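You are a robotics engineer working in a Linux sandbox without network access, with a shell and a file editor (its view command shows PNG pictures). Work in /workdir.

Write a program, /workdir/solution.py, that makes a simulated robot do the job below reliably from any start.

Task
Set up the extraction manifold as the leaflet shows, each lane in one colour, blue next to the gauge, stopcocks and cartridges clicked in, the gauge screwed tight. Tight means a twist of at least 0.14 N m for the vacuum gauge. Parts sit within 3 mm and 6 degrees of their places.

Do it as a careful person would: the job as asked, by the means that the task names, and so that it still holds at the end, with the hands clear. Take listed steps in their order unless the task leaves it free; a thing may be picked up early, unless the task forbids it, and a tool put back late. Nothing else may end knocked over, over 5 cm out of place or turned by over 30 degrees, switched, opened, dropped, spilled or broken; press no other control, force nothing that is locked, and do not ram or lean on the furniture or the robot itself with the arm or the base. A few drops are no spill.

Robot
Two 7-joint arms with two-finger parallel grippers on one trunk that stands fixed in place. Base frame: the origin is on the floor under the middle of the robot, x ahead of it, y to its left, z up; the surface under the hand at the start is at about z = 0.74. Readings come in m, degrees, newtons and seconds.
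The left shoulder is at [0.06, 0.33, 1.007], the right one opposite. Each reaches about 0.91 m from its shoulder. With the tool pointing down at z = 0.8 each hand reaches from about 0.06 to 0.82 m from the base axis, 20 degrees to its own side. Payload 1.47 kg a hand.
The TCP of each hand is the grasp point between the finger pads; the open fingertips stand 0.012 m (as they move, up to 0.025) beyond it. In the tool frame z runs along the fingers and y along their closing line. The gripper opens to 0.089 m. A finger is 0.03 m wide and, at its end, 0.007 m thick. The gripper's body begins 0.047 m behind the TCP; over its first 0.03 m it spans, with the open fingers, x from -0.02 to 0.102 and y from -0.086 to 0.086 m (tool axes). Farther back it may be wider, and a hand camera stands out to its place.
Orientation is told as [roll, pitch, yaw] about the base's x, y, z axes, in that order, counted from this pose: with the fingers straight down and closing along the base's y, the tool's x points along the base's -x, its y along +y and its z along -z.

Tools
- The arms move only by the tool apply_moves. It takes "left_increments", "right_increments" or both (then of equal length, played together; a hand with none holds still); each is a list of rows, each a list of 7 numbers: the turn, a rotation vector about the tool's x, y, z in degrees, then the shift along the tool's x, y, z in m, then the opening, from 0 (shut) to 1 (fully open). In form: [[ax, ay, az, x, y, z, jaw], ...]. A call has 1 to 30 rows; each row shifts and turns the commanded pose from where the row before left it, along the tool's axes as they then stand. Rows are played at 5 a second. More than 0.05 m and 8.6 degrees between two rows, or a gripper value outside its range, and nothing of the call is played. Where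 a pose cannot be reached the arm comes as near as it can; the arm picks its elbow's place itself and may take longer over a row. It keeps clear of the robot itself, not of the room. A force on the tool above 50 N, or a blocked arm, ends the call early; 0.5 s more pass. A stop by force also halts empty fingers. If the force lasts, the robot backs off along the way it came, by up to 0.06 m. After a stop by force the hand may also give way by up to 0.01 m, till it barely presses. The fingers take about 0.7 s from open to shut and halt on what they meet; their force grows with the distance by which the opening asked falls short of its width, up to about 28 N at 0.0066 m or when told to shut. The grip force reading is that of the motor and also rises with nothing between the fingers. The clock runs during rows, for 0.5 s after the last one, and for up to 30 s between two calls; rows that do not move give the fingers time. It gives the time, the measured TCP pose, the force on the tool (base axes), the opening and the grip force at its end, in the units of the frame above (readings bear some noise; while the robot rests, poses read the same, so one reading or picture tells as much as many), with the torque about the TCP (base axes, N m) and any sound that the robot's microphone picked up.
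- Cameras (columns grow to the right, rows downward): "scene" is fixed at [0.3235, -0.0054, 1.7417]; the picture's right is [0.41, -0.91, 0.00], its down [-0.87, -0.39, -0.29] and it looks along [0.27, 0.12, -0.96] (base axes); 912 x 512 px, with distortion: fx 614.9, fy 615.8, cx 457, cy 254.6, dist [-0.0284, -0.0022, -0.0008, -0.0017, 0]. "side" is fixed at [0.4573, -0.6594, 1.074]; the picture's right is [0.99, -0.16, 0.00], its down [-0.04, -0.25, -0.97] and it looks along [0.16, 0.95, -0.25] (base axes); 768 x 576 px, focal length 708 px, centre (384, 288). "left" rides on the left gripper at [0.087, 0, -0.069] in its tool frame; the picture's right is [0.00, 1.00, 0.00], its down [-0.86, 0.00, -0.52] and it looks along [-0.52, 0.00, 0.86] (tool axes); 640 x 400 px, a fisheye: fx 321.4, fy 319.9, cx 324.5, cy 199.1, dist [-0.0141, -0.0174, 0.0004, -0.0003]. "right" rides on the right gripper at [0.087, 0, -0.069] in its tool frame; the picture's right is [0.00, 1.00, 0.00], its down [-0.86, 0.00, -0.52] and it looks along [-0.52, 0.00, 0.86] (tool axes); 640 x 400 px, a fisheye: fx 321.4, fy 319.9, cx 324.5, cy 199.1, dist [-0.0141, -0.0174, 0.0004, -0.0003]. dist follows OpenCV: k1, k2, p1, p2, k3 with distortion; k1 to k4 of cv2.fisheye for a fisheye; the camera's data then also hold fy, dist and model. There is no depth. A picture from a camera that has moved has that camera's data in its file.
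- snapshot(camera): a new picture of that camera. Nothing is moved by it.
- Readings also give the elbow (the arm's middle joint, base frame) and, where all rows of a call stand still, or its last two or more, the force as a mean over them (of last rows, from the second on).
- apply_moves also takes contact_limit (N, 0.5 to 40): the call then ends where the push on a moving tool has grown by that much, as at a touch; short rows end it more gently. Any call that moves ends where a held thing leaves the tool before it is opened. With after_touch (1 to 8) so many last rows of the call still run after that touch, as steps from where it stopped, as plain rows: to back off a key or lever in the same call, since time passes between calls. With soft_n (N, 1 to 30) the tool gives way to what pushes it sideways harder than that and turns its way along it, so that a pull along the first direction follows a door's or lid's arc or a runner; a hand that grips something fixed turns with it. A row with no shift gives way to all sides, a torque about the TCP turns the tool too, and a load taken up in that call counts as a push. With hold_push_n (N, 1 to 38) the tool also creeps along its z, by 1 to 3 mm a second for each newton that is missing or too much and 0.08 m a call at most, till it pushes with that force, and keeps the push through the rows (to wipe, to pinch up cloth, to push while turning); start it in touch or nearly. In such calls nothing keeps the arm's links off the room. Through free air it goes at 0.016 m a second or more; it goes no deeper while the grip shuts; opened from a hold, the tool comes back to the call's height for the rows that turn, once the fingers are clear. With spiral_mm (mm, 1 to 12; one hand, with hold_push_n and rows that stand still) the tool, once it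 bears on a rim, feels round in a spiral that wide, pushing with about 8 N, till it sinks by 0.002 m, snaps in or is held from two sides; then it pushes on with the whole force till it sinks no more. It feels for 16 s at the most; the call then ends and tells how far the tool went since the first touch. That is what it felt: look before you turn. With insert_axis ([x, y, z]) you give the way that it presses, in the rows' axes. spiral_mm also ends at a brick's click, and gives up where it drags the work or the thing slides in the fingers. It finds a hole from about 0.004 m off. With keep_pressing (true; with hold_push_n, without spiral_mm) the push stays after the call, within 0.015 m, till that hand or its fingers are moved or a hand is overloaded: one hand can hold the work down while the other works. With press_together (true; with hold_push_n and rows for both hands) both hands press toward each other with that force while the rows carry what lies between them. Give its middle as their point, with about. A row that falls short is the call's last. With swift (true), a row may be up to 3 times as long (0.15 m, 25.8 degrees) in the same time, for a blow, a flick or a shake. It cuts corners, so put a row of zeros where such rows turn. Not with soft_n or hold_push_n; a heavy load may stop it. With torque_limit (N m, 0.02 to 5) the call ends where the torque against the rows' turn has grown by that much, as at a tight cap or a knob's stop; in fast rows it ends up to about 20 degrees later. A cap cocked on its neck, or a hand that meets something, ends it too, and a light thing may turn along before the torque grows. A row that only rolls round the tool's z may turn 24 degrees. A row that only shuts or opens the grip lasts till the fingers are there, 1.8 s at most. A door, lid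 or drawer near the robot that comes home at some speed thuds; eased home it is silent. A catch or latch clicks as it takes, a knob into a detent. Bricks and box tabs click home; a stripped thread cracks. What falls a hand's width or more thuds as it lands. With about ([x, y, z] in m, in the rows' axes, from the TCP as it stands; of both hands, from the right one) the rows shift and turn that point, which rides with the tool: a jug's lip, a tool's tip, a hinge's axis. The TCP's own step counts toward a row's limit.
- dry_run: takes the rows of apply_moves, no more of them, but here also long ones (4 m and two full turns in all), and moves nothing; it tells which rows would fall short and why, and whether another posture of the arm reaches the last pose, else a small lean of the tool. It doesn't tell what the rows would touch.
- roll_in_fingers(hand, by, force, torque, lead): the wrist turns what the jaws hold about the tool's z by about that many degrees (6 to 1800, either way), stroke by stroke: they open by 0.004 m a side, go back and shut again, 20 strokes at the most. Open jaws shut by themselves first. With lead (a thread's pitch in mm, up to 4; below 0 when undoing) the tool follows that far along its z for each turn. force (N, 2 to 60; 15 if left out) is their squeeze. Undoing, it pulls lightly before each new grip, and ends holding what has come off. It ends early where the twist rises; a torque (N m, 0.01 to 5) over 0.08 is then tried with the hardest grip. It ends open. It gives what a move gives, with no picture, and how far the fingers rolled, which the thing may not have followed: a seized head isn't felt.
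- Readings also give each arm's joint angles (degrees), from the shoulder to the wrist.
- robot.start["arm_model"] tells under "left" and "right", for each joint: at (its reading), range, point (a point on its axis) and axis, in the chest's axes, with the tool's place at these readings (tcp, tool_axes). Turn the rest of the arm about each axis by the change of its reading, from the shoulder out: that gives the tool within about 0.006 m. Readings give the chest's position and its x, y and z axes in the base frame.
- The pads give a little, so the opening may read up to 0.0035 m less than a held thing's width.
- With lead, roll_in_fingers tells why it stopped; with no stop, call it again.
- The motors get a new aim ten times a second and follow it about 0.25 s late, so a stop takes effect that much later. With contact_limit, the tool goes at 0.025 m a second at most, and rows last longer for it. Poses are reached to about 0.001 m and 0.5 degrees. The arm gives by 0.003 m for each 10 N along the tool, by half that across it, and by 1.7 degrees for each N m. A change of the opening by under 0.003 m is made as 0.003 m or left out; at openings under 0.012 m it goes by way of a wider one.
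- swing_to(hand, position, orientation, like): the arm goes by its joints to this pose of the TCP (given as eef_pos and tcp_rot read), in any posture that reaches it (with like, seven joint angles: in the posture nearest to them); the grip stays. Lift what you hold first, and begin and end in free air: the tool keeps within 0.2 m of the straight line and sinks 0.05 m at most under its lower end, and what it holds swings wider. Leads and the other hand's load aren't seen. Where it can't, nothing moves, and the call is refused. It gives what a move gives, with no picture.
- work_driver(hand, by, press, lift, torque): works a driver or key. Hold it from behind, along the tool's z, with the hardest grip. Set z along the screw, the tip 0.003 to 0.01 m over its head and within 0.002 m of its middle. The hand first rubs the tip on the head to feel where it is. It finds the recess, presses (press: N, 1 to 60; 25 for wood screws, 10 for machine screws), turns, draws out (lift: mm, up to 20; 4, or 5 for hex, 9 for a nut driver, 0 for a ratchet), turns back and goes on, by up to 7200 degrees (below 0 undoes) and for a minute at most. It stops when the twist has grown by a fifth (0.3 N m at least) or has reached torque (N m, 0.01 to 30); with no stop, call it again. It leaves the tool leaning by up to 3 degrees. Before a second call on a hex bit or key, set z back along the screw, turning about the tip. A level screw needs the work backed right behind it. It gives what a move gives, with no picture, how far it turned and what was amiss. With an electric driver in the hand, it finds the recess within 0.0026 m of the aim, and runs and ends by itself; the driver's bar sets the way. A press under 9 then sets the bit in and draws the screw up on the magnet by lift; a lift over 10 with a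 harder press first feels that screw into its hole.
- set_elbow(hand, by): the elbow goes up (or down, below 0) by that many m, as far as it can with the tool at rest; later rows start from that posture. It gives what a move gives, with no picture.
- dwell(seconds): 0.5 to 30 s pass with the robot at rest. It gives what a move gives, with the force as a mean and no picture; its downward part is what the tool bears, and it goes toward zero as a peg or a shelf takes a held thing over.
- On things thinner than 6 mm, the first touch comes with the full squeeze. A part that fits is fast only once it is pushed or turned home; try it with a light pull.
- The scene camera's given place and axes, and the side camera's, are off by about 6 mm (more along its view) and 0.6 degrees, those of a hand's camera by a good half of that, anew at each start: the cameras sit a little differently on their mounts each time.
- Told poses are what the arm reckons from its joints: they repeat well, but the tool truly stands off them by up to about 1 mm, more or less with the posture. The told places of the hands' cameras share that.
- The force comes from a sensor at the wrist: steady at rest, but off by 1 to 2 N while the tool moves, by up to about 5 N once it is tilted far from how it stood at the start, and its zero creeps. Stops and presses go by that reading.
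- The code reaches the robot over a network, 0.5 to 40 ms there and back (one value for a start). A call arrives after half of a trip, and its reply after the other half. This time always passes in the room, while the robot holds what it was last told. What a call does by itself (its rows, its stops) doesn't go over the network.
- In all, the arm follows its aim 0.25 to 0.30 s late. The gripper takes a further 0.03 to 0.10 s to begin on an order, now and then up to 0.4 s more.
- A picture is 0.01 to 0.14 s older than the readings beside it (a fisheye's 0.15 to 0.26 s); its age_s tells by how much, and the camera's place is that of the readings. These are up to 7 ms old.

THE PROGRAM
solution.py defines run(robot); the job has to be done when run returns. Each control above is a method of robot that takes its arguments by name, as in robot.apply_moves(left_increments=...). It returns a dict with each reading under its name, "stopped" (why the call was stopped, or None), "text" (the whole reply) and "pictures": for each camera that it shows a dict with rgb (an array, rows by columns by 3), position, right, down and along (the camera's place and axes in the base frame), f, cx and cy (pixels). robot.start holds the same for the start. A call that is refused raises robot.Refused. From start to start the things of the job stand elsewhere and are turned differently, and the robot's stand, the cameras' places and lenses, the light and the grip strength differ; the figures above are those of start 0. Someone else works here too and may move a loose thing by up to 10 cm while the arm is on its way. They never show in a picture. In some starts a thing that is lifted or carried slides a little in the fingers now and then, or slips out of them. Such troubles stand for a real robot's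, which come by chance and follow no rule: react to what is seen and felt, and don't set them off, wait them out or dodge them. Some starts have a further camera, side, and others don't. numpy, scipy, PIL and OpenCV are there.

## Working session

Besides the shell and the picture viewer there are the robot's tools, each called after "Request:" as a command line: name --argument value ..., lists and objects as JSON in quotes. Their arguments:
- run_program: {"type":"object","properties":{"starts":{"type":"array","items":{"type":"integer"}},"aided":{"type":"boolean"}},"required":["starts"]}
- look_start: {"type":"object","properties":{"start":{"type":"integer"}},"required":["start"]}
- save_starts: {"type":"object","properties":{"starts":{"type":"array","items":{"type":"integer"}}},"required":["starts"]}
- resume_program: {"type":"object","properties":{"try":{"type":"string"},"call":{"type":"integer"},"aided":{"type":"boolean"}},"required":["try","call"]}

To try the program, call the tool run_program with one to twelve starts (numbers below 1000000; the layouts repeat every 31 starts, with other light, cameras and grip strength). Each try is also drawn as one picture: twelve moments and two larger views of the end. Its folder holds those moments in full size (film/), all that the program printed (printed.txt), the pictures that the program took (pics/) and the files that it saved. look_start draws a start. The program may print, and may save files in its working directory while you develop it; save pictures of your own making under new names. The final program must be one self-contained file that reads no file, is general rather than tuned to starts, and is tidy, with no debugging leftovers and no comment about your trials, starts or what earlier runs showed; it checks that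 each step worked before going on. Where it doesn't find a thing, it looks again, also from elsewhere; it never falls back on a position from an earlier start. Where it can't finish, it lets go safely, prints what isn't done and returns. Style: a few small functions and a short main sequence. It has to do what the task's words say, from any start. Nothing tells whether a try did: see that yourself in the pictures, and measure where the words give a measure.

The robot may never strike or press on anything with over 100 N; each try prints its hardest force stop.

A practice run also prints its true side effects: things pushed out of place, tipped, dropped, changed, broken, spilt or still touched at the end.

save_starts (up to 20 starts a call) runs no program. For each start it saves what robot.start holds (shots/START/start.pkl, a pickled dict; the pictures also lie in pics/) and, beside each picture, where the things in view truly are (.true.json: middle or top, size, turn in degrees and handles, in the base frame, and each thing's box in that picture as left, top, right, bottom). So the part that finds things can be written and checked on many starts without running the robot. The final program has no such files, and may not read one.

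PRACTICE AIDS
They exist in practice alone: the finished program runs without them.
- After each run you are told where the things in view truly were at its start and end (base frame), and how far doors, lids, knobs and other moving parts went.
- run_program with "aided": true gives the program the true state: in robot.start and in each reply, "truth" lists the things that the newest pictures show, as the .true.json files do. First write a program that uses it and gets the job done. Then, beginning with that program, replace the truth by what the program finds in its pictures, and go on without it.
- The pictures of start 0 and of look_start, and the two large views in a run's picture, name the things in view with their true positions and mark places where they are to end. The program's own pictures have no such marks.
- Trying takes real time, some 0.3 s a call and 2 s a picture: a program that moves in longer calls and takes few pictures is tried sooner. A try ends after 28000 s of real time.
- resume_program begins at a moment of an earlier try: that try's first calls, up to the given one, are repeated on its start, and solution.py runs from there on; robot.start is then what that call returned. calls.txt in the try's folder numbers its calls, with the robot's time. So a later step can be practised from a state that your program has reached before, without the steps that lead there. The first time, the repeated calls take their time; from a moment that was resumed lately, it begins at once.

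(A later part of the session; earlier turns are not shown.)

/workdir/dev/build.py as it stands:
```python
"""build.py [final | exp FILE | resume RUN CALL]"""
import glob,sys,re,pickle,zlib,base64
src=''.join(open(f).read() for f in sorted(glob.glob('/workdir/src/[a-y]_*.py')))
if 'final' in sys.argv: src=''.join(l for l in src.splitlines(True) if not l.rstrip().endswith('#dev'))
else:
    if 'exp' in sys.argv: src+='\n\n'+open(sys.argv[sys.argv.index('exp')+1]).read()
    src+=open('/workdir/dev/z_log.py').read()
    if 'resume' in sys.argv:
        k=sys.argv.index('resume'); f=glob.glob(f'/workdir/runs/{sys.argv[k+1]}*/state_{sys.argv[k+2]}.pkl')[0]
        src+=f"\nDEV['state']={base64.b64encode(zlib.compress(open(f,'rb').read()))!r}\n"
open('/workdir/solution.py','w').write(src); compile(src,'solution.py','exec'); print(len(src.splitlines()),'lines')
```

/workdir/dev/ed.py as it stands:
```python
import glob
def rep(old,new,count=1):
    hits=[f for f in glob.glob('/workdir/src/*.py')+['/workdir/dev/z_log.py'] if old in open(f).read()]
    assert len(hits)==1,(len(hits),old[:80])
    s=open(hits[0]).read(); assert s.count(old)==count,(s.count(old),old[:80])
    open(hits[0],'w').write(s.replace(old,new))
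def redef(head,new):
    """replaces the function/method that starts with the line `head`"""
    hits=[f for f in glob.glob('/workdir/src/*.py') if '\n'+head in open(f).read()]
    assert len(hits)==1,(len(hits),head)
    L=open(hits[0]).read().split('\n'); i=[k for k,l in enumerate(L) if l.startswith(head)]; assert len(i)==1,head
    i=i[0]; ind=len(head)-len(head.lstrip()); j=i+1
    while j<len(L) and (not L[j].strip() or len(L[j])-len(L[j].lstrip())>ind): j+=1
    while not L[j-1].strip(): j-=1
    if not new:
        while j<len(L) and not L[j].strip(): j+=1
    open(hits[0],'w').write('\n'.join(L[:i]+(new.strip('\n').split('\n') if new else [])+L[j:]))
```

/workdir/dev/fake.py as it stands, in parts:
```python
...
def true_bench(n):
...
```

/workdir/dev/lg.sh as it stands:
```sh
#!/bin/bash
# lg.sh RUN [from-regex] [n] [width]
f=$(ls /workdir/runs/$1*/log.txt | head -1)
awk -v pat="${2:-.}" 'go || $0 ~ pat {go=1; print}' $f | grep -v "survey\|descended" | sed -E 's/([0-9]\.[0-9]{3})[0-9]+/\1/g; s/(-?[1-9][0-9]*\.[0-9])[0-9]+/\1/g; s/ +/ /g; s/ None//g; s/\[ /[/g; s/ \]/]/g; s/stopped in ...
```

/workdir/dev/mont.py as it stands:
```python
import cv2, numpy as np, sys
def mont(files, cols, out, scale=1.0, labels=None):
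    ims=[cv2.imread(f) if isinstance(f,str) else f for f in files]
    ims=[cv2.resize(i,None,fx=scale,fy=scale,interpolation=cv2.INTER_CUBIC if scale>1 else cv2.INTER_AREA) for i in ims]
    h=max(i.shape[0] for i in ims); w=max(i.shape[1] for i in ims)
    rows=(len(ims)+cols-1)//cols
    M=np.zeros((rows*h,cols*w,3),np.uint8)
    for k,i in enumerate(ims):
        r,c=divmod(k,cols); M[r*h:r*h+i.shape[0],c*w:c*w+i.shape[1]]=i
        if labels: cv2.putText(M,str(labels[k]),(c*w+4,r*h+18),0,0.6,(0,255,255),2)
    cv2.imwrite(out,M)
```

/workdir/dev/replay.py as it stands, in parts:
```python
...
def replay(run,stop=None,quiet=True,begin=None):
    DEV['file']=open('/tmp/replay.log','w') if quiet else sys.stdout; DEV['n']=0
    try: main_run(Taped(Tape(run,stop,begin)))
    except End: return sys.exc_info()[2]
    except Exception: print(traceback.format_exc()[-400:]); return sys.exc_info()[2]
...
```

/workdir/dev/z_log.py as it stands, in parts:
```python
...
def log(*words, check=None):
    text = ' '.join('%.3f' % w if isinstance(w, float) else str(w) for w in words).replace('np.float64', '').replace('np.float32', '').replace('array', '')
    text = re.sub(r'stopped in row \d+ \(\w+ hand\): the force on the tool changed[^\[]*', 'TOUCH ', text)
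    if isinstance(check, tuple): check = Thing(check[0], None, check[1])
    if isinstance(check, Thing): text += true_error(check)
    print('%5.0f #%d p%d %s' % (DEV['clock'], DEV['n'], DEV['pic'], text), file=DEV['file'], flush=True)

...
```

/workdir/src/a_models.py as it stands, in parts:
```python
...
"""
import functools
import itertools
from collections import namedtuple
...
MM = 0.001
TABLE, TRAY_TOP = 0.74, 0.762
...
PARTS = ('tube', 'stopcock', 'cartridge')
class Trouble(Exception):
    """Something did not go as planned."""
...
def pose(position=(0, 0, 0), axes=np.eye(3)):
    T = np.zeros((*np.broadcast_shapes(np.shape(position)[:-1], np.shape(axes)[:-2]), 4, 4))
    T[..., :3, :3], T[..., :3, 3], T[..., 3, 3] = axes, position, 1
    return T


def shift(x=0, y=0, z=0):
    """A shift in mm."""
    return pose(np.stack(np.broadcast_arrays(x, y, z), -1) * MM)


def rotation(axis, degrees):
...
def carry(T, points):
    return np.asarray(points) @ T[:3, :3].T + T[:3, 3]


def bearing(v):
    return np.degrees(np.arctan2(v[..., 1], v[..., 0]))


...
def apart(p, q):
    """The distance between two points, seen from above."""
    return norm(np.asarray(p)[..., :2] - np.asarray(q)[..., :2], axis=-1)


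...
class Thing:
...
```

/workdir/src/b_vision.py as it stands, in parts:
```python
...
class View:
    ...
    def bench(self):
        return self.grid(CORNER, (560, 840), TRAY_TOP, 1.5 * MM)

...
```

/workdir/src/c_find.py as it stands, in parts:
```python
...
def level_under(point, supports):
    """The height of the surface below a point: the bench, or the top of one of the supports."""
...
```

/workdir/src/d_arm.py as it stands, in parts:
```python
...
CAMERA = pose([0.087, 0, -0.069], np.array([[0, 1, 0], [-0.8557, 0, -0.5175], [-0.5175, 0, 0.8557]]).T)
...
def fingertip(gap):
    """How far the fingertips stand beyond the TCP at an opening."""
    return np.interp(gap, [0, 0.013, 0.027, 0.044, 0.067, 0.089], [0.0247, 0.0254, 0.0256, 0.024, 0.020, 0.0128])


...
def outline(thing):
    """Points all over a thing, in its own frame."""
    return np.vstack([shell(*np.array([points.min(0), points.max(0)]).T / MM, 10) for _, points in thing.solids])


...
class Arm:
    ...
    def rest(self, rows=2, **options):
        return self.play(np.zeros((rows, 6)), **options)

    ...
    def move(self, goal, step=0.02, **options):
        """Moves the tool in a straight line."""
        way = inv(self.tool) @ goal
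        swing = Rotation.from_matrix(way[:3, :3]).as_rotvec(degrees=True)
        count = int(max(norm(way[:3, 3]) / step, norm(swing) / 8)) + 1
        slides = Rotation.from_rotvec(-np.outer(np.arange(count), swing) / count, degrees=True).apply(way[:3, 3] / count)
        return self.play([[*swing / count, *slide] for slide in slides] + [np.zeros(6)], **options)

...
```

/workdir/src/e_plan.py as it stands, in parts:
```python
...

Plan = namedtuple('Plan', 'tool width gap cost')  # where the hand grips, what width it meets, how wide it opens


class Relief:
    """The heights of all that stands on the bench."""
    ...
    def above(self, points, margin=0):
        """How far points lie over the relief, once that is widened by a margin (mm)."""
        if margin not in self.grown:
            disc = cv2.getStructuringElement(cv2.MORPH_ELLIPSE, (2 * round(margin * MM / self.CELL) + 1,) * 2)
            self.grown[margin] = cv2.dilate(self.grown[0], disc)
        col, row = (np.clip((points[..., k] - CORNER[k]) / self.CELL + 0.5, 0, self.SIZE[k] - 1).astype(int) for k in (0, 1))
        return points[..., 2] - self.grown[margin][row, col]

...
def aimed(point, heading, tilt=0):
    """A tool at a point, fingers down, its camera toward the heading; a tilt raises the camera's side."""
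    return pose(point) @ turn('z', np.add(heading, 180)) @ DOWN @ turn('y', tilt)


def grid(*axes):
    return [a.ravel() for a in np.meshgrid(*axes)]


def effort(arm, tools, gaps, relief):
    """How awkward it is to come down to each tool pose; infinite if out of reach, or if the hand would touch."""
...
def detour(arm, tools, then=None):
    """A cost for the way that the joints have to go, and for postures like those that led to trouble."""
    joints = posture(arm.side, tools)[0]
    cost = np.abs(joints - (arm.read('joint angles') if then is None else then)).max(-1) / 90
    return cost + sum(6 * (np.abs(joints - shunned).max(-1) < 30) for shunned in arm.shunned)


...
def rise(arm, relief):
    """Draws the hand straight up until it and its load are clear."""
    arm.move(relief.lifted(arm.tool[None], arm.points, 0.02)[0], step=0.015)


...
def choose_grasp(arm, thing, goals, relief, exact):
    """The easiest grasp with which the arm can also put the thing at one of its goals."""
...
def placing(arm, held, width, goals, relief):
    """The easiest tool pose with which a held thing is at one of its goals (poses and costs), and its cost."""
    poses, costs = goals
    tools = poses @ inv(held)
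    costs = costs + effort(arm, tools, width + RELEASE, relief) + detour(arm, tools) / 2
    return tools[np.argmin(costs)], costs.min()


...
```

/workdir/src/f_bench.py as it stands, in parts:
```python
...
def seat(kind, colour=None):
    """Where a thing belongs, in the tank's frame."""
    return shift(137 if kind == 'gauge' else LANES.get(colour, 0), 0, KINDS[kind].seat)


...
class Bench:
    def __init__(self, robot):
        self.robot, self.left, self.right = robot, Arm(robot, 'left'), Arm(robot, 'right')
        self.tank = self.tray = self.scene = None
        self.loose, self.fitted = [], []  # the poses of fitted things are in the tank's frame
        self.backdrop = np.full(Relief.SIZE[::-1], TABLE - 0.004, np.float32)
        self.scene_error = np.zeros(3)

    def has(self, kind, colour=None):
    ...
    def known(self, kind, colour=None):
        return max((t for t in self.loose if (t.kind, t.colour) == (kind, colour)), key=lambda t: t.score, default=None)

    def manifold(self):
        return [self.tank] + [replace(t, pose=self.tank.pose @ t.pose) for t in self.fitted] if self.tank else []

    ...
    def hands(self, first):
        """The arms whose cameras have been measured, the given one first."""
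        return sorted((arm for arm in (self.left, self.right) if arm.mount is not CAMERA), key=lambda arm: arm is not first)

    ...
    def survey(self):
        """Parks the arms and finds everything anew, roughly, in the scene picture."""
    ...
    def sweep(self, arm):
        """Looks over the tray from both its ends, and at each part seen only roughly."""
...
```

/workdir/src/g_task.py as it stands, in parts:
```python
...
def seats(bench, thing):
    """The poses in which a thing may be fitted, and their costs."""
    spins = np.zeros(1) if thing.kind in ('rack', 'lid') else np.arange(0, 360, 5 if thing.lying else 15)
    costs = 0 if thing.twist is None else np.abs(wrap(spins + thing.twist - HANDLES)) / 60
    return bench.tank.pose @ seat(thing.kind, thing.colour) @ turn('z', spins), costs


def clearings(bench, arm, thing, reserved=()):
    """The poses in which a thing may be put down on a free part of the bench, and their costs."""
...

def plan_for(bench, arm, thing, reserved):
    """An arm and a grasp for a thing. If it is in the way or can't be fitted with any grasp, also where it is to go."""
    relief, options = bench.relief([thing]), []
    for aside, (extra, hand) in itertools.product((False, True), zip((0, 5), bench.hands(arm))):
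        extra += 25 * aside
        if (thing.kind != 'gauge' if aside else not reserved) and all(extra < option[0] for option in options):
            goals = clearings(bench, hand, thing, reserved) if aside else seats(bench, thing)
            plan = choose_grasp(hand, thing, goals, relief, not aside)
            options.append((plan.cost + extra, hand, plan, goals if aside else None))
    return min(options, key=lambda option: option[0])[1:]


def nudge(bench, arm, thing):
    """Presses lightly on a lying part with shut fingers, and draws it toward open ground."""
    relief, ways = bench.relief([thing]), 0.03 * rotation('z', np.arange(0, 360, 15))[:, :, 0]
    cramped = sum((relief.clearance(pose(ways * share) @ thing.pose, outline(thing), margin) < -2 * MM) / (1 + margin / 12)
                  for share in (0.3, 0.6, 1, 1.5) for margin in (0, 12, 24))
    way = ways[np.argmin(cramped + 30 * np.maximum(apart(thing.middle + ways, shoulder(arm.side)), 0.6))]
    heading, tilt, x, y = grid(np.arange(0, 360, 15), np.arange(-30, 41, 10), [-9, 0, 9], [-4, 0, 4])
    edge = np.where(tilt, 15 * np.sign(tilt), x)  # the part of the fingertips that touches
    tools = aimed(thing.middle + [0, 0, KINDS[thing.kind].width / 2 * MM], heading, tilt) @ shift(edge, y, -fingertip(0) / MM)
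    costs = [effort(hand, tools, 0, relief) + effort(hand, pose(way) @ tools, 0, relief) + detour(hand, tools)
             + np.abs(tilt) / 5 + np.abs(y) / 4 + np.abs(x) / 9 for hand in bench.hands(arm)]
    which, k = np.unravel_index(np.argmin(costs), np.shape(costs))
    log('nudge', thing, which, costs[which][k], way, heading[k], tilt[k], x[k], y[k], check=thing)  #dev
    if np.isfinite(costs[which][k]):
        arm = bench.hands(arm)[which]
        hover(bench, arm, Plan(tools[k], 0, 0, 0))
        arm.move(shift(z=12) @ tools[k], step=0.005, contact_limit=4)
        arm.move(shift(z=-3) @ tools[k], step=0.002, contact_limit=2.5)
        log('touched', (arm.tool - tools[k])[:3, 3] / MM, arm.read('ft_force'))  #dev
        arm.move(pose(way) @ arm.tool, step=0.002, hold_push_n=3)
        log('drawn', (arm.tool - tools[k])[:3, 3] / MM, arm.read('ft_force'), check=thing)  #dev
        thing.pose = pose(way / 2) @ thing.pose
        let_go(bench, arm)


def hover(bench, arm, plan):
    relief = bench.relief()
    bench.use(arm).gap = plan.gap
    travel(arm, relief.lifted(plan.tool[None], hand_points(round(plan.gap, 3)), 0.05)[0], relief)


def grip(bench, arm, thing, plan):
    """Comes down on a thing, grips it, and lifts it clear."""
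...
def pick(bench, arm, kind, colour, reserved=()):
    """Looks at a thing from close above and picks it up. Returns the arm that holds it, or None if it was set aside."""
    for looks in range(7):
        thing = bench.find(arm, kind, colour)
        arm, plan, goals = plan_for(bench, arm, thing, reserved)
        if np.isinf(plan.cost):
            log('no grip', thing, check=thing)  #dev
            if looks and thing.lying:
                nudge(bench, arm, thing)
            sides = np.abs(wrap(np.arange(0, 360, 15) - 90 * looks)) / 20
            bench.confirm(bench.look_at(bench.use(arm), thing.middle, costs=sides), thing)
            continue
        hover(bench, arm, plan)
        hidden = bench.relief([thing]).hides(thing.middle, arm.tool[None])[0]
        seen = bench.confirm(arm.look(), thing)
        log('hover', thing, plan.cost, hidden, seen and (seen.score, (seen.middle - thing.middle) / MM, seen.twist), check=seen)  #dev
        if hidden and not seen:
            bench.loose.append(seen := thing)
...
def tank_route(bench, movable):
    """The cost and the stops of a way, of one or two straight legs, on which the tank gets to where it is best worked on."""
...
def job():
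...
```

```bash
cd /workdir/dev && python3 - <<'E'
from ed import *
redef('def plan_for(', '''
def plan_for(bench, arm, thing, reserved):
    """An arm and a grasp for a thing. If it is in the way or can't be fitted with any grasp, also where it is to go."""
    relief, options = bench.relief([thing]), []
    for aside, (extra, hand) in itertools.product((False, True), zip((0, 5), bench.hands(arm))):
        extra += REGRASP * (aside and not reserved)
        if (thing.kind != 'gauge' if aside else not reserved) and all(extra < plan.cost for _, plan, _ in options):
            goals = clearings(bench, hand, thing, reserved) if aside else seats(bench, thing)
            plan = choose_grasp(hand, thing, goals, relief, not aside)
            options.append((hand, plan._replace(cost=plan.cost + extra), goals if aside else None))
    return min(options, key=lambda option: option[1].cost)
''')
redef('def nudge(', '''
def draw_tray(bench, arm, way):
    """Presses on the tray with shut fingers, draws it a short way along the bench, and looks it over anew."""
    before, relief = bench.tray.pose, bench.relief([bench.tray])
    x, y, heading = grid(np.arange(-100, 101, 10), np.arange(-40, 41, 10), range(0, 360, 30))
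    tools = aimed((before @ shift(x, y, 22))[:, :3, 3] + [0, 0, fingertip(0)], heading)
    lever = np.abs(np.cross(tools[:, :3, 3] - before[:3, 3], way / norm(way))[:, 2])
    cost = effort(arm, tools, 0, relief) + effort(arm, pose(way) @ tools, 0, Relief(bench.backdrop, bench.manifold()))
    tool = tools[np.argmin(cost + detour(arm, tools) + 200 * lever)]
    if np.isinf(cost.min()):
        raise Trouble('there is no room for the fingers on the tray')
    hover(bench, arm, Plan(tool, 0, 0, 0))
    arm.move(shift(z=-3) @ tool, step=0.005, contact_limit=3)
    log('on tray', (arm.tool - tool)[:3, 3] / MM, way, carry(inv(before), tool[:3, 3]))  #dev
    if arm.tool[2, 3] < tool[2, 3] + 3 * MM:
        arm.rest(3, hold_push_n=8, keep_pressing=True)
        arm.move(pose(way) @ arm.tool, step=0.003, hold_push_n=8)
    rise(arm, relief)
    bench.survey()
    bench.sweep(arm)
    bench.tray_drawn += (bench.tray.pose - before)[:3, 3]
    log('tray drawn', bench.tray_drawn, bearing(bench.tray.pose[:3, 0]) - bearing(before[:3, 0]))  #dev


def make_room(bench, arm, thing, reserved, cost):
    """Draws the tray aside, or moves a neighbour, if that makes a part much easier to grip. Returns whether it did."""
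    def cost_with(tray, loose):
        trial = copy.copy(bench)
        trial.tray, trial.loose = tray, loose
        return plan_for(trial, arm, thing, reserved)[1].cost

    def meets(tray, things, backdrop):
        return Relief(backdrop, things).above(carry(tray.pose, outline(tray)), 3).min() < -2 * MM

    options, others = [(cost, None)], [t for t in bench.loose if t is not thing]
    stowed = [t for t in others if level_under(t.middle, [bench.tray]) > TABLE]
    beside = [t for t in bench.loose if t not in stowed]
    for angle, length in itertools.product(range(0, 360, 45), (0.02, 0.036)):
        way = length * rotation('z', angle + bearing(bench.tray.pose[:3, 0]))[:, 0]
        tray, *riding = [replace(t, pose=pose(way) @ t.pose) for t in (bench.tray, *stowed)]
        fixed = [thing, *bench.manifold(), *(t for t in beside if t.kind not in PARTS)]
        if norm(bench.tray_drawn + way) < 0.038 and not meets(tray, fixed, bench.backdrop):
            extra = 8 + 100 * length + sum(2 * meets(tray, [t], 0 * bench.backdrop) for t in beside)
            options.append((cost_with(tray, riding + beside) + extra, functools.partial(draw_tray, bench, arm, way)))
    for other in others:
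        if other.kind in PARTS and apart(other.middle, thing.middle) < 0.1 and not reserved:
            extra = REGRASP + plan_for(bench, arm, other, [thing])[1].cost
            options.append((cost_with(bench.tray, [t for t in bench.loose if t is not other]) + extra,
                            functools.partial(pick, bench, arm, other.kind, other.colour, [thing])))
    least, remedy = min(options, key=lambda option: option[0])
    log('make room', thing, cost, least, remedy and remedy.args[2:4], len(options), check=thing)  #dev
    if remedy:
        remedy()
    return bool(remedy)
''')
rep('''        if np.isinf(plan.cost):
            log('no grip', thing, check=thing)  #dev
            if looks and thing.lying:
                nudge(bench, arm, thing)
''','''        if plan.cost > REGRASP and kind in PARTS and thing.score > 0.45 and make_room(bench, arm, thing, reserved, plan.cost):
            continue
        if np.isinf(plan.cost):
            log('no grip', thing, check=thing)  #dev
''')
rep("for looks in range(7):","for looks in range(8):")
rep("        self.scene_error = np.zeros(3)\n","        self.scene_error, self.tray_drawn = np.zeros(3), np.zeros(3)\n")
rep("import functools\n","import copy\nimport functools\n")
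rep("how wide it opens\n","how wide it opens\nREGRASP = 25  # the cost of putting a part down to grip it anew\n")
E
cat > w5.py <<'E'
from fake import *
import replay
class Done(Exception): pass
def fake_draw(b,arm,way):
    S=pose(way)
    for t in b.loose:
        if level_under(t.middle,[b.tray])>TABLE: t.pose=S@t.pose
    b.tray.pose=S@b.tray.pose; b.tray_drawn+=way; WORD.append('T%d@%d>'%(norm(way)*1000,bearing(way)))
def fake_pick(b,arm,kind,colour,reserved=()):
    for _ in range(6):
        t=b.known(kind,colour)
        hand,plan,goals=plan_for(b,arm,t,reserved)
        if plan.cost>REGRASP and kind in PARTS and make_room(b,hand,t,reserved,plan.cost): continue
        WORD.append('%s%s%s%.0f'%('('+colour[0]+kind[0]+')' if reserved else '','L' if hand is b.left else '','a' if goals else '',plan.cost))
        if not goals or np.isinf(plan.cost): return True
        held=inv(plan.tool)@t.pose; t.pose=placing(hand,held,plan.width,goals,b.relief([t]))[0]@held; WORD.append('>'); return
replay.draw_tray=fake_draw; replay.pick=fake_pick
for n in ([int(a) for a in sys.argv[1:]] or range(31)):
    b=true_bench(n); b.loose=[t for t in b.loose if t.kind!='rack']; b.fitted=[Thing('rack',None,seat('rack'))]
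    b.left.mount=b.right.mount=CAMERA.copy(); t0=time.time()
    lid=[t for t in b.loose if t.kind=='lid']; cs,rs=zip(*(tank_route(b,m) for m in ([],lid,lid+[t for t in b.loose if t.lying]))); k=np.argmin(np.add(cs,(0,4,12))); route=rs[k]
    if route: b.tank.pose=pose(route[-1])@b.tank.pose
    out=[]
    if k: b.loose=[t for t in b.loose if t.kind!='lid']
    for step,thing in job():
        if step is not fit or thing.kind=='rack': continue
        WORD=[]
        if b.known(thing.kind,thing.colour):
            for _ in range(3):
                if fake_pick(b,b.right if thing.kind!='lid' else b.left,thing.kind,thing.colour): break
            b.loose.remove(b.known(thing.kind,thing.colour))
        out.append(''.join(WORD) or '-'); b.fitted.append(Thing(thing.kind,thing.colour,seat(thing.kind,thing.colour),0,thing.twist))
    print(n,k,*out[:4],'|',*out[4:6],'|',*out[6:10],'|',*out[10:],' %.0fs'%(time.time()-t0),flush=True)
E
(python3 w5.py $(seq 0 2 30) > /tmp/a.txt 2>&1 & python3 w5.py $(seq 1 2 29) > /tmp/b.txt 2>&1; wait; sort -n /tmp/a.txt /tmp/b.txt)
```

```text
0 0 3 2 1 3 | L1 0 | T20@-90>L9 2 6 4 | 2 1 3 1  23s
1 0 3 2 1 4 | L1 0 | 6 3 T20@-87>5 5 | 2 T20@47>2 2 1  18s
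2 0 3 2 1 3 | L1 0 | T20@-90>L11 a31>5 4 5 | 2 1 1 1  29s
3 0 4 2 1 3 | L8 0 | T36@-132>5 a32>L9 3 5 | 4 0 0 0  24s
4 0 3 2 1 3 | L0 0 | 1 a35>5 7 T20@90>(yc)a2>3 | 2 1 1 1  28s
5 0 4 2 1 4 | L1 0 | 6 2 1 5 | a32>1 1 1 1  12s
6 0 3 2 1 3 | L1 0 | 5 a32>5 T36@-135>4 0 | 3 0 1 T20@90>2  29s
7 0 3 1 1 3 | L1 0 | a34>4 a34>4 7 T20@-135>3 | 1 0 2 0  24s
8 0 4 2 1 3 | L1 0 | 2 T20@-94>a34>4 1 6 | 2 1 a32>1 1  26s
9 0 3 2 1 3 | L1 0 | 6 La38>L8 1 (rc)a4>3 | a34>1 1 2 3  21s
10 0 3 2 1 3 | L1 0 | T20@-90>3 a33>4 4 1 | T36@90>inf 1 1 0  15s
11 0 3 2 1 3 | L2 0 | 5 T36@-135>a30>6 5 0 | 8 0 0 4  19s
12 0 3 2 1 4 | L1 1 | 6 4 1 T36@91>(rc)a1>3 | 2 1 2 1  13s
13 0 3 2 1 3 | L1 0 | 2 La40>5 T36@-135>4 1 | 5 1 1 3  26s
14 0 4 1 0 3 | L2 0 | 6 1 0 5 | 5 2 0 0  6s
15 0 3 1 1 4 | L1 0 | T20@-135>8 a31>4 4 3 | a30>1 0 1 T36@90>3  21s
16 0 3 2 1 3 | L1 0 | 1 T20@131>a38>5 5 5 | 2 0 1 1  17s
17 0 3 2 1 3 | L1 0 | a31>4 a34>4 6 4 | 2 1 1 1  16s
18 0 4 1 0 3 | L1 0 | 1 a32>6 T36@-133>3 4 | 4 2 1 0  13s
19 0 4 1 1 3 | L1 0 | 1 a34>L8 5 T20@92>5 | a34>1 0 1 1  25s
20 0 3 3 1 4 | L0 1 | 2 3 1 1 | 1 1 3 1  5s
21 0 3 2 1 3 | L1 0 | T20@-90>6 a33>4 4 4 | 2 1 1 1  25s
22 0 3 2 1 3 | L1 0 | 1 T36@-134>a35>4 1 6 | 1 T36@91>inf 1 1  29s
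23 0 4 1 1 3 | L1 0 | T20@-155>6 7 3 4 | 4 0 0 0  18s
24 0 3 2 1 3 | L0 0 | 6 a34>4 3 T36@-90>4 | 2 0 1 1  24s
25 0 3 2 1 3 | L1 0 | 5 2 5 4 | a35>1 1 1 2  10s
26 1 3 1 0 3 | - 0 | T20@-90>3 a35>5 0 0 | 5 1 T36@90>(rc)a3>1 2  26s
27 1 4 5 1 4 | - 0 | 5 La38>5 4 4 | 3 1 2 1  18s
28 0 3 1 0 3 | L1 0 | 6 T20@-135>4 1 1 | a36>1 6 0 1  19s
29 0 3 1 1 3 | L1 0 | 1 2 1 5 | 1 1 T36@45>1 1  12s
30 0 3 1 0 3 | L2 0 | T36@-122>2 a34>L8 0 4 | a30>1 4 0 0  32s
```

```bash
cd /workdir && python3 dev/build.py
```

```text
1582 lines
```

Request:
run_program --starts '[52,44,35,47]' --aided true

```text
start 52: the program ran to its end; ended at 1003 s after 580 calls; force stops 0; side effects: none; picture: runs/021_start52/film.png
truly, at the start (base frame, m): manifold tank middle [0.671, 0.173, 0.795], turned -95.0 degrees; tube rack middle [0.467, 0.066, 0.778], turned 140.0 degrees; manifold lid middle [0.721, 0.396, 0.768], turned -22.0 degrees; red collection tube middle [0.688, -0.135, 0.78], turned 90.0 degrees; yellow collection tube middle [0.596, -0.135, 0.78], turned 90.0 degrees; green collection tube middle [0.734, -0.135, 0.78], turned 90.0 degrees; blue collection tube middle [0.642, -0.135, 0.78], turned 90.0 degrees; red stopcock middle [0.638, -0.022, 0.745], turned 86.0 degrees; red cartridge middle [0.642, -0.095, 0.781], turned 90.0 degrees; yellow stopcock middle [0.751, 0.008, 0.745], turned -16.0 degrees; yellow cartridge middle [0.688, -0.095, 0.781], turned 90.0 degrees; green stopcock middle [0.693, -0.023, 0.745], turned -89.0 degrees; green cartridge middle [0.679, -0.207, 0.748], turned -160.0 degrees; blue stopcock middle [0.605, -0.022, 0.745], turned 87.0 degrees; blue cartridge middle [0.734, -0.095, 0.781], turned 90.0 degrees; vacuum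 gauge middle [0.546, -0.095, 0.78], turned -90.0 degrees
truly, at the end (base frame, m): manifold tank middle [0.417, -0.021, 0.795], turned -96.0 degrees; tube rack middle [0.421, 0.0, 0.788], turned -96.0 degrees; manifold lid middle [0.42, 0.001, 0.848], turned -96.0 degrees; red collection tube middle [0.427, 0.073, 0.788], turned 55.0 degrees; yellow collection tube middle [0.425, 0.035, 0.788], turned 34.0 degrees; green collection tube middle [0.417, -0.034, 0.788], turned 118.0 degrees; blue collection tube middle [0.414, -0.072, 0.788], turned 84.0 degrees; red stopcock middle [0.423, 0.074, 0.867], turned -96.0 degrees; red cartridge middle [0.428, 0.074, 0.91], turned 85.0 degrees; yellow stopcock middle [0.42, 0.036, 0.867], turned -94.0 degrees; yellow cartridge middle [0.424, 0.036, 0.911], turned 78.0 degrees; green stopcock middle [0.413, -0.034, 0.867], turned -95.0 degrees; green cartridge middle [0.416, -0.034, 0.91], turned 156.0 degrees; blue stopcock middle [0.409, -0.071, 0.867], turned -95.0 degrees; blue cartridge middle [0.412, -0.071, 0.91], turned 87.0 degrees; vacuum gauge middle [0.406, -0.134, 0.858], turned -149.0 degrees
Trouble: the rack does not go into its seat.
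The manifold is set up.

start 44: the program ran to its end; ended at 986 s after 546 calls; force stops 0; side effects: none; picture: runs/021_start44/film.png
truly, at the start (base frame, m): manifold tank middle [0.663, 0.177, 0.795], turned -90.0 degrees; tube rack middle [0.479, 0.17, 0.778], turned -163.0 degrees; manifold lid middle [0.568, 0.426, 0.768], turned 53.0 degrees; red collection tube middle [0.688, -0.085, 0.78], turned 90.0 degrees; yellow collection tube middle [0.596, -0.085, 0.78], turned 90.0 degrees; green collection tube middle [0.734, -0.085, 0.78], turned 90.0 degrees; blue collection tube middle [0.642, -0.085, 0.78], turned 90.0 degrees; red stopcock middle [0.638, -0.005, 0.77], turned -90.0 degrees; red cartridge middle [0.567, -0.157, 0.748], turned -25.0 degrees; yellow stopcock middle [0.729, 0.028, 0.745], turned -73.0 degrees; yellow cartridge middle [0.705, -0.163, 0.748], turned -160.0 degrees; green stopcock middle [0.684, -0.005, 0.77], turned -90.0 degrees; green cartridge middle [0.596, -0.045, 0.781], turned 90.0 degrees; blue stopcock middle [0.627, 0.023, 0.748], turned 89.0 degrees; blue cartridge middle [0.774, -0.115, 0.748], turned 153.0 degrees; vacuum gauge middle [0.546, -0.045, 0.78], turned -90.0 degrees
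truly, at the end (base frame, m): manifold tank middle [0.405, 0.001, 0.795], turned -89.0 degrees; tube rack middle [0.406, 0.025, 0.788], turned -89.0 degrees; manifold lid middle [0.405, 0.023, 0.848], turned -90.0 degrees; red collection tube middle [0.405, 0.098, 0.788], turned 62.0 degrees; yellow collection tube middle [0.406, 0.061, 0.788], turned 77.0 degrees; green collection tube middle [0.406, -0.01, 0.788], turned 164.0 degrees; blue collection tube middle [0.406, -0.047, 0.788], turned 19.0 degrees; red stopcock middle [0.401, 0.096, 0.867], turned -88.0 degrees; red cartridge middle [0.404, 0.096, 0.91], turned -178.0 degrees; yellow stopcock middle [0.401, 0.058, 0.867], turned -87.0 degrees; yellow cartridge middle [0.405, 0.058, 0.91], turned -28.0 degrees; green stopcock middle [0.401, -0.012, 0.867], turned -88.0 degrees; green cartridge middle [0.406, -0.012, 0.91], turned 25.0 degrees; blue stopcock middle [0.402, -0.05, 0.867], turned -90.0 degrees; blue cartridge middle [0.405, -0.05, 0.91], turned -17.0 degrees; vacuum gauge middle [0.406, -0.112, 0.858], turned -113.0 degrees
The manifold is set up.

start 35: the program ran to its end; ended at 906 s after 515 calls; force stops 0; side effects: none; picture: runs/021_start35/film.png
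truly, at the start (base frame, m): manifold tank middle [0.663, 0.127, 0.795], turned -90.0 degrees; tube rack middle [0.431, 0.113, 0.778], turned 145.0 degrees; manifold lid middle [0.585, 0.416, 0.768], turned -31.0 degrees; red collection tube middle [0.688, -0.135, 0.78], turned 90.0 degrees; yellow collection tube middle [0.596, -0.135, 0.78], turned 90.0 degrees; green collection tube middle [0.734, -0.135, 0.78], turned 90.0 degrees; blue collection tube middle [0.642, -0.135, 0.78], turned 90.0 degrees; red stopcock middle [0.645, -0.169, 0.746], turned -39.0 degrees; red cartridge middle [0.642, -0.095, 0.781], turned 90.0 degrees; yellow stopcock middle [0.748, -0.016, 0.745], turned -102.0 degrees; yellow cartridge middle [0.69, -0.184, 0.748], turned -110.0 degrees; green stopcock middle [0.684, -0.055, 0.77], turned -90.0 degrees; green cartridge middle [0.487, -0.201, 0.748], turned -82.0 degrees; blue stopcock middle [0.598, -0.009, 0.745], turned -98.0 degrees; blue cartridge middle [0.734, -0.095, 0.781], turned 90.0 degrees; vacuum gauge middle [0.546, -0.095, 0.78], turned -90.0 degrees
truly, at the end (base frame, m): manifold tank middle [0.384, -0.01, 0.795], turned -90.0 degrees; tube rack middle [0.385, 0.015, 0.788], turned -90.0 degrees; manifold lid middle [0.384, 0.013, 0.848], turned -90.0 degrees; red collection tube middle [0.385, 0.088, 0.788], turned 180.0 degrees; yellow collection tube middle [0.385, 0.049, 0.788], turned 150.0 degrees; green collection tube middle [0.385, -0.021, 0.788], turned 107.0 degrees; blue collection tube middle [0.384, -0.059, 0.788], turned 90.0 degrees; red stopcock middle [0.38, 0.086, 0.867], turned -91.0 degrees; red cartridge middle [0.385, 0.087, 0.91], turned 95.0 degrees; yellow stopcock middle [0.38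, 0.048, 0.867], turned -88.0 degrees; yellow cartridge middle [0.384, 0.048, 0.91], turned -47.0 degrees; green stopcock middle [0.38, -0.022, 0.867], turned -88.0 degrees; green cartridge middle [0.383, -0.022, 0.91], turned 135.0 degrees; blue stopcock middle [0.379, -0.06, 0.867], turned -88.0 degrees; blue cartridge middle [0.383, -0.06, 0.91], turned 99.0 degrees; vacuum gauge middle [0.384, -0.123, 0.858], turned -112.0 degrees
The manifold is set up.

start 47: the program ran to its end; ended at 880 s after 483 calls; force stops 0; side effects: none; picture: runs/021_start47/film.png
truly, at the start (base frame, m): manifold tank middle [0.705, 0.087, 0.795], turned -110.0 degrees; tube rack middle [0.464, 0.113, 0.778], turned 163.0 degrees; manifold lid middle [0.576, 0.299, 0.768], turned -7.0 degrees; red collection tube middle [0.707, -0.18, 0.78], turned 86.0 degrees; yellow collection tube middle [0.615, -0.173, 0.78], turned 86.0 degrees; green collection tube middle [0.753, -0.183, 0.78], turned 86.0 degrees; blue collection tube middle [0.661, -0.177, 0.78], turned 86.0 degrees; red stopcock middle [0.663, -0.096, 0.77], turned -94.0 degrees; red cartridge middle [0.664, -0.137, 0.781], turned 86.0 degrees; yellow stopcock middle [0.804, -0.115, 0.745], turned -170.0 degrees; yellow cartridge middle [0.717, -0.248, 0.748], turned -55.0 degrees; green stopcock middle [0.709, -0.1, 0.77], turned -94.0 degrees; green cartridge middle [0.618, -0.133, 0.781], turned 86.0 degrees; blue stopcock middle [0.617, -0.093, 0.77], turned -94.0 degrees; blue cartridge middle [0.756, -0.143, 0.781], turned 86.0 degrees; vacuum gauge middle [0.568, -0.13, 0.78], turned -94.0 degrees
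truly, at the end (base frame, m): manifold tank middle [0.472, -0.044, 0.795], turned -109.0 degrees; tube rack middle [0.481, -0.023, 0.788], turned -109.0 degrees; manifold lid middle [0.479, -0.021, 0.848], turned -109.0 degrees; red collection tube middle [0.505, 0.045, 0.788], turned 172.0 degrees; yellow collection tube middle [0.492, 0.009, 0.788], turned 53.0 degrees; green collection tube middle [0.469, -0.056, 0.788], turned 109.0 degrees; blue collection tube middle [0.457, -0.093, 0.788], turned 66.0 degrees; red stopcock middle [0.499, 0.049, 0.867], turned -108.0 degrees; red cartridge middle [0.503, 0.049, 0.91], turned 77.0 degrees; yellow stopcock middle [0.487, 0.013, 0.867], turned -107.0 degrees; yellow cartridge middle [0.491, 0.012, 0.91], turned -64.0 degrees; green stopcock middle [0.465, -0.053, 0.867], turned -110.0 degrees; green cartridge middle [0.468, -0.054, 0.91], turned 50.0 degrees; blue stopcock middle [0.452, -0.089, 0.867], turned -110.0 degrees; blue cartridge middle [0.456, -0.09, 0.91], turned 72.0 degrees; vacuum gauge middle [0.436, -0.151, 0.858], turned -121.0 degrees
The manifold is set up.
```

```bash
cd /workdir && dev/lg.sh 021_start52 "the rack" 24 190; for r in 52 44 35 47; do echo "== $r"; grep -h "make room\|tray drawn\|on tray\|no grip\|TROUBLE\|REFUSED\|aside\|put down\|END\|pop" runs/021_start$r/log.txt | sed -E 's/([0-9]\.[0-9]{3})[0-9]+/\1/g; s/ +/ /g' | cut -c1-170; done
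```

```text
 22 #13 p4 calibrate left 12 12 [3.5 0.813 -3.3] [-0.094 0.212 0.043] [err [0.1 0.2 -0.] yaw 0.1]
 22 #13 p4 calibrate left 12 12 [3.5 0.747 -3.4] [-0.126 0.205 0.041] [err [0.1 0.2 -0.] yaw 0.1]
 27 #16 p5 ===== rack
 37 #20 p6 hover rack 1.2 False (1.0, ([-0.18 , -0.141, 0.]),) [err [-0.1 0.1 0.] yaw 0.1]
 37 #20 p6 plan left 0.667 direct 0.030 [-0.6 -0.8 -0.] [0. 0. -1.]
 42 #23 p6 gripped rack 0.018 0.018 0.030
 44 #24 p6 lifted 0.018 [err [-0.1 -0.5 -0.2] yaw 0.2]
 49 #29 p7 measure rack 5 5 5 [-0.12 6.9 0.017] [err [1. -0.7 0.] yaw -0.1]
 49 #29 p7 in hand 4 [-0.059 -2.6 -1.9] 6.6
 54 #33 p7 lower [0.134 0.064 89.9] TOUCH [0.2 -0.1 -1.1] [err [-4.9 0.2 -86.] yaw -3.1 tilt 5]
 55 #34 p7 lower [0.234 0.064 88.7] TOUCH [0. -0.1 0.3] [err [-5.9 1.2 -85.] yaw -3.1 tilt 6]
 67 #35 p7 text: ['left tool went since first touch: [-0.002, 0.000, -0.005]', 'SANK']
 67 #35 p7 lower [-2.1 0.064 83.3] SANK [0. 0. -0.1] [err [-8.9 1.2 -81.] yaw -5.1 tilt 18]
 70 #39 p8 measure rack 4 4 5 [-0.191 -0.051 -0.069] [err [1. -0.5 -0.1] yaw -0.1]
 70 #39 p8 in hand 2 [0.297 11.2 2.5] 2.4
 75 #43 p8 lower [0.068 -0.83 84.0] TOUCH [0. 0.2 0.3] [err [-10.9 1.4 -82.] yaw -3.1 tilt 17]
 76 #44 p8 lower [0.268 -0.83 84.0] TOUCH [-1.4 0. 1.3] [err [-10.9 1.4 -82.] yaw -4.1 tilt 17]
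 93 #45 p8 text: ['left tool went since first touch: [0.002, 0.000, -0.004]']
 93 #45 p8 lower [1.8 0.07 79.5] [-4.1 1.2 7.1] [err [-15.9 1.4 -80.] yaw -3.1 tilt 25]
 94 #46 p8 TROUBLE rack does not go into its seat
 101 #51 p8 put down [-0.091 0.626 12.1] [err [6.2 9.7 -12.] yaw -3.0 tilt 21]
 116 #61 p10 inspect rack 0.118 0.022 0 0 [4.1 -11.1 0.] [err [208.4 127.6 10.] yaw 119.0]
 120 #64 p11 hover rack 1.1 False (1.0, ([-0.309, -0.334, 0.]),) [err [-0.2 0.1 0.] yaw 0.5]
 120 #64 p11 plan left 0.622 direct 0.030 [-0.5 -0.8 -0.] [0. 0. -1.]
== 52
 94 #46 p8 TROUBLE the rack does not go into its seat
 101 #51 p8 put down [-0.091 0.626 12.129] [err [ 6.2 9.7 -12. ] yaw -3.0 tilt 21]
 491 #251 p38 make room the green stopcock 35.032 15.133 (([ 0.025, -0.025, 0. ]),) 13 [err [1.7 2.5 0.9]]
 512 #253 p38 on tray [ 0.319 -0.194 -0.5 ] [ 0.025 -0.025 0. ] [ 0.04 -0.04 0.047]
 534 #266 p41 tray drawn [ 0.022 -0.033 0. ] -3.814
 602 #315 p47 plan right 33.103 aside 0.032 [0.2 0.8 0.5] [ 0.1 0.5 -0.9]
 602 #315 p47 make room the yellow stopcock 33.103 33.103 None 7 [err [-1. 0.6 0.9]]
 608 #318 p48 plan right 32.274 aside 0.032 [0.2 0.8 0.5] [ 0.1 0.5 -0.9]
 619 #324 p48 put down [ 0.815 -0.121 -0.188] [err [-1.7 -4. 3.8] tilt 87]
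 852 #481 p66 make room the green cartridge 38.974 13.051 (([0.001, 0.02 , 0. ]),) 8 [err [-0.1 -0.4 0.5] tilt 88]
 869 #485 p66 on tray [-0.034 -0.175 -0.5 ] [0.001 0.02 0. ] [-0. 0.04 0.047]
 890 #500 p70 tray drawn [ 0.033 -0.009 0. ] 0.300
 1003 #580 p79 END cpu 89.025
== 44
 468 #237 p37 make room the yellow stopcock 39.280 39.280 None 12 [err [-0.1 0.5 0.9]]
 486 #243 p38 plan left 33.558 aside 0.043 [ 0.3 -0.9 0.2] [ 0. -0.2 -1. ]
 500 #250 p38 put down [0.7 0.299 0.099] [err [-0.5 -1.7 -0.1] tilt 86]
 578 #302 p43 make room the blue stopcock 33.807 14.385 (([-0. , -0.02, 0. ]),) 13 [err [ 1.9 -1.4 -2.1]]
 595 #305 p43 on tray [-0.103 -0.13 -0.7 ] [-0. -0.02 0. ] [ 0. -0.04 0.047]
 615 #318 p46 tray drawn [ 0.003 -0.012 0. ] 175.160
 615 #318 p46 make room the blue stopcock 30.886 14.176 (([-0.015, -0.013, 0. ]),) 9 [err [-0.1 0.7 0.9]]
 634 #320 p46 on tray [ 0.45 0.3 -0.8 ] [-0.015 -0.013 0. ] [0.01 0.01 0.047]
 654 #333 p49 tray drawn [-0.011 -0.022 0. ] 0.261
 767 #408 p58 make room the blue cartridge inf 13.198 (([-0.02 , 0.002, 0. ]),) 7 [err [0.6 0.3 0.5] tilt 89]
 775 #410 p58 on tray [ 0.568 -0.177 -0.6 ] [-0.02 0.002 0. ] [ 0.01 -0. 0.047]
 798 #423 p61 tray drawn [-0.03 -0.019 0. ] 0.413
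 869 #471 p67 make room the yellow cartridge 30.080 11.223 (([0.015, 0.013, 0. ]),) 7 [err [ 1.4 -1.4 0.5] tilt 88]
 876 #474 p67 on tray [-0.278 -0.098 -0.5 ] [0.015 0.013 0. ] [0.04 0.04 0.047]
 896 #487 p70 tray drawn [-0.009 -0.007 0. ] 0.079
 986 #546 p76 END cpu 97.680
== 35
 488 #241 p38 make room the yellow stopcock 36.271 36.271 None 14 [err [2.4 2.7 0.9]]
 500 #244 p39 plan right 34.138 aside 0.043 [0.2 0.9 0.3] [ 0.1 0.3 -0.9]
 514 #250 p39 put down [ 0.534 -0.095 -0.399] [err [-0.4 0.9 -0.1] tilt 92]
 637 #339 p49 make room the red stopcock 31.438 31.438 None 9 [err [-0.9 -0.9 -0.1]]
 648 #342 p50 plan right 30.663 aside 0.026 [ 0.6 0.8 -0. ] [-0. -0. -1.]
 662 #350 p50 put down [ 0.09 -0.731 0.101] [err [ 0.5 0.3 -0.1]]
 803 #450 p62 plan right 31.232 aside 0.025 [ 0.9 -0.5 -0. ] [-0. 0. -1.]
 819 #458 p62 put down [-0.256 -0.206 3.717] [err [ 5. 1. -1.6]]
 906 #515 p68 END cpu 61.062
== 47
 474 #237 p37 make room the yellow stopcock inf 68.961 (([-0.027, -0.024, 0. ]),) 10 [err [0. 0.5 0.9]]
 486 #241 p37 on tray [-0.1 0.021 -1.4 ] [-0.027 -0.024 0. ] [0.04 0.04 0.047]
 506 #252 p40 tray drawn [-0.022 -0.02 0. ] -0.416
 506 #252 p40 make room the yellow stopcock 47.408 47.408 None 8 [err [-3.7 -4.3 1.5]]
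 522 #259 p41 plan left 43.237 aside 0.031 [ 0.4 -0.5 0.8] [ 0.5 -0.6 -0.6]
 533 #266 p41 put down [ 0.363 -0.587 -0.381] [err [2.3 7.8 3.8]]
 880 #483 p67 END cpu 64.724
```

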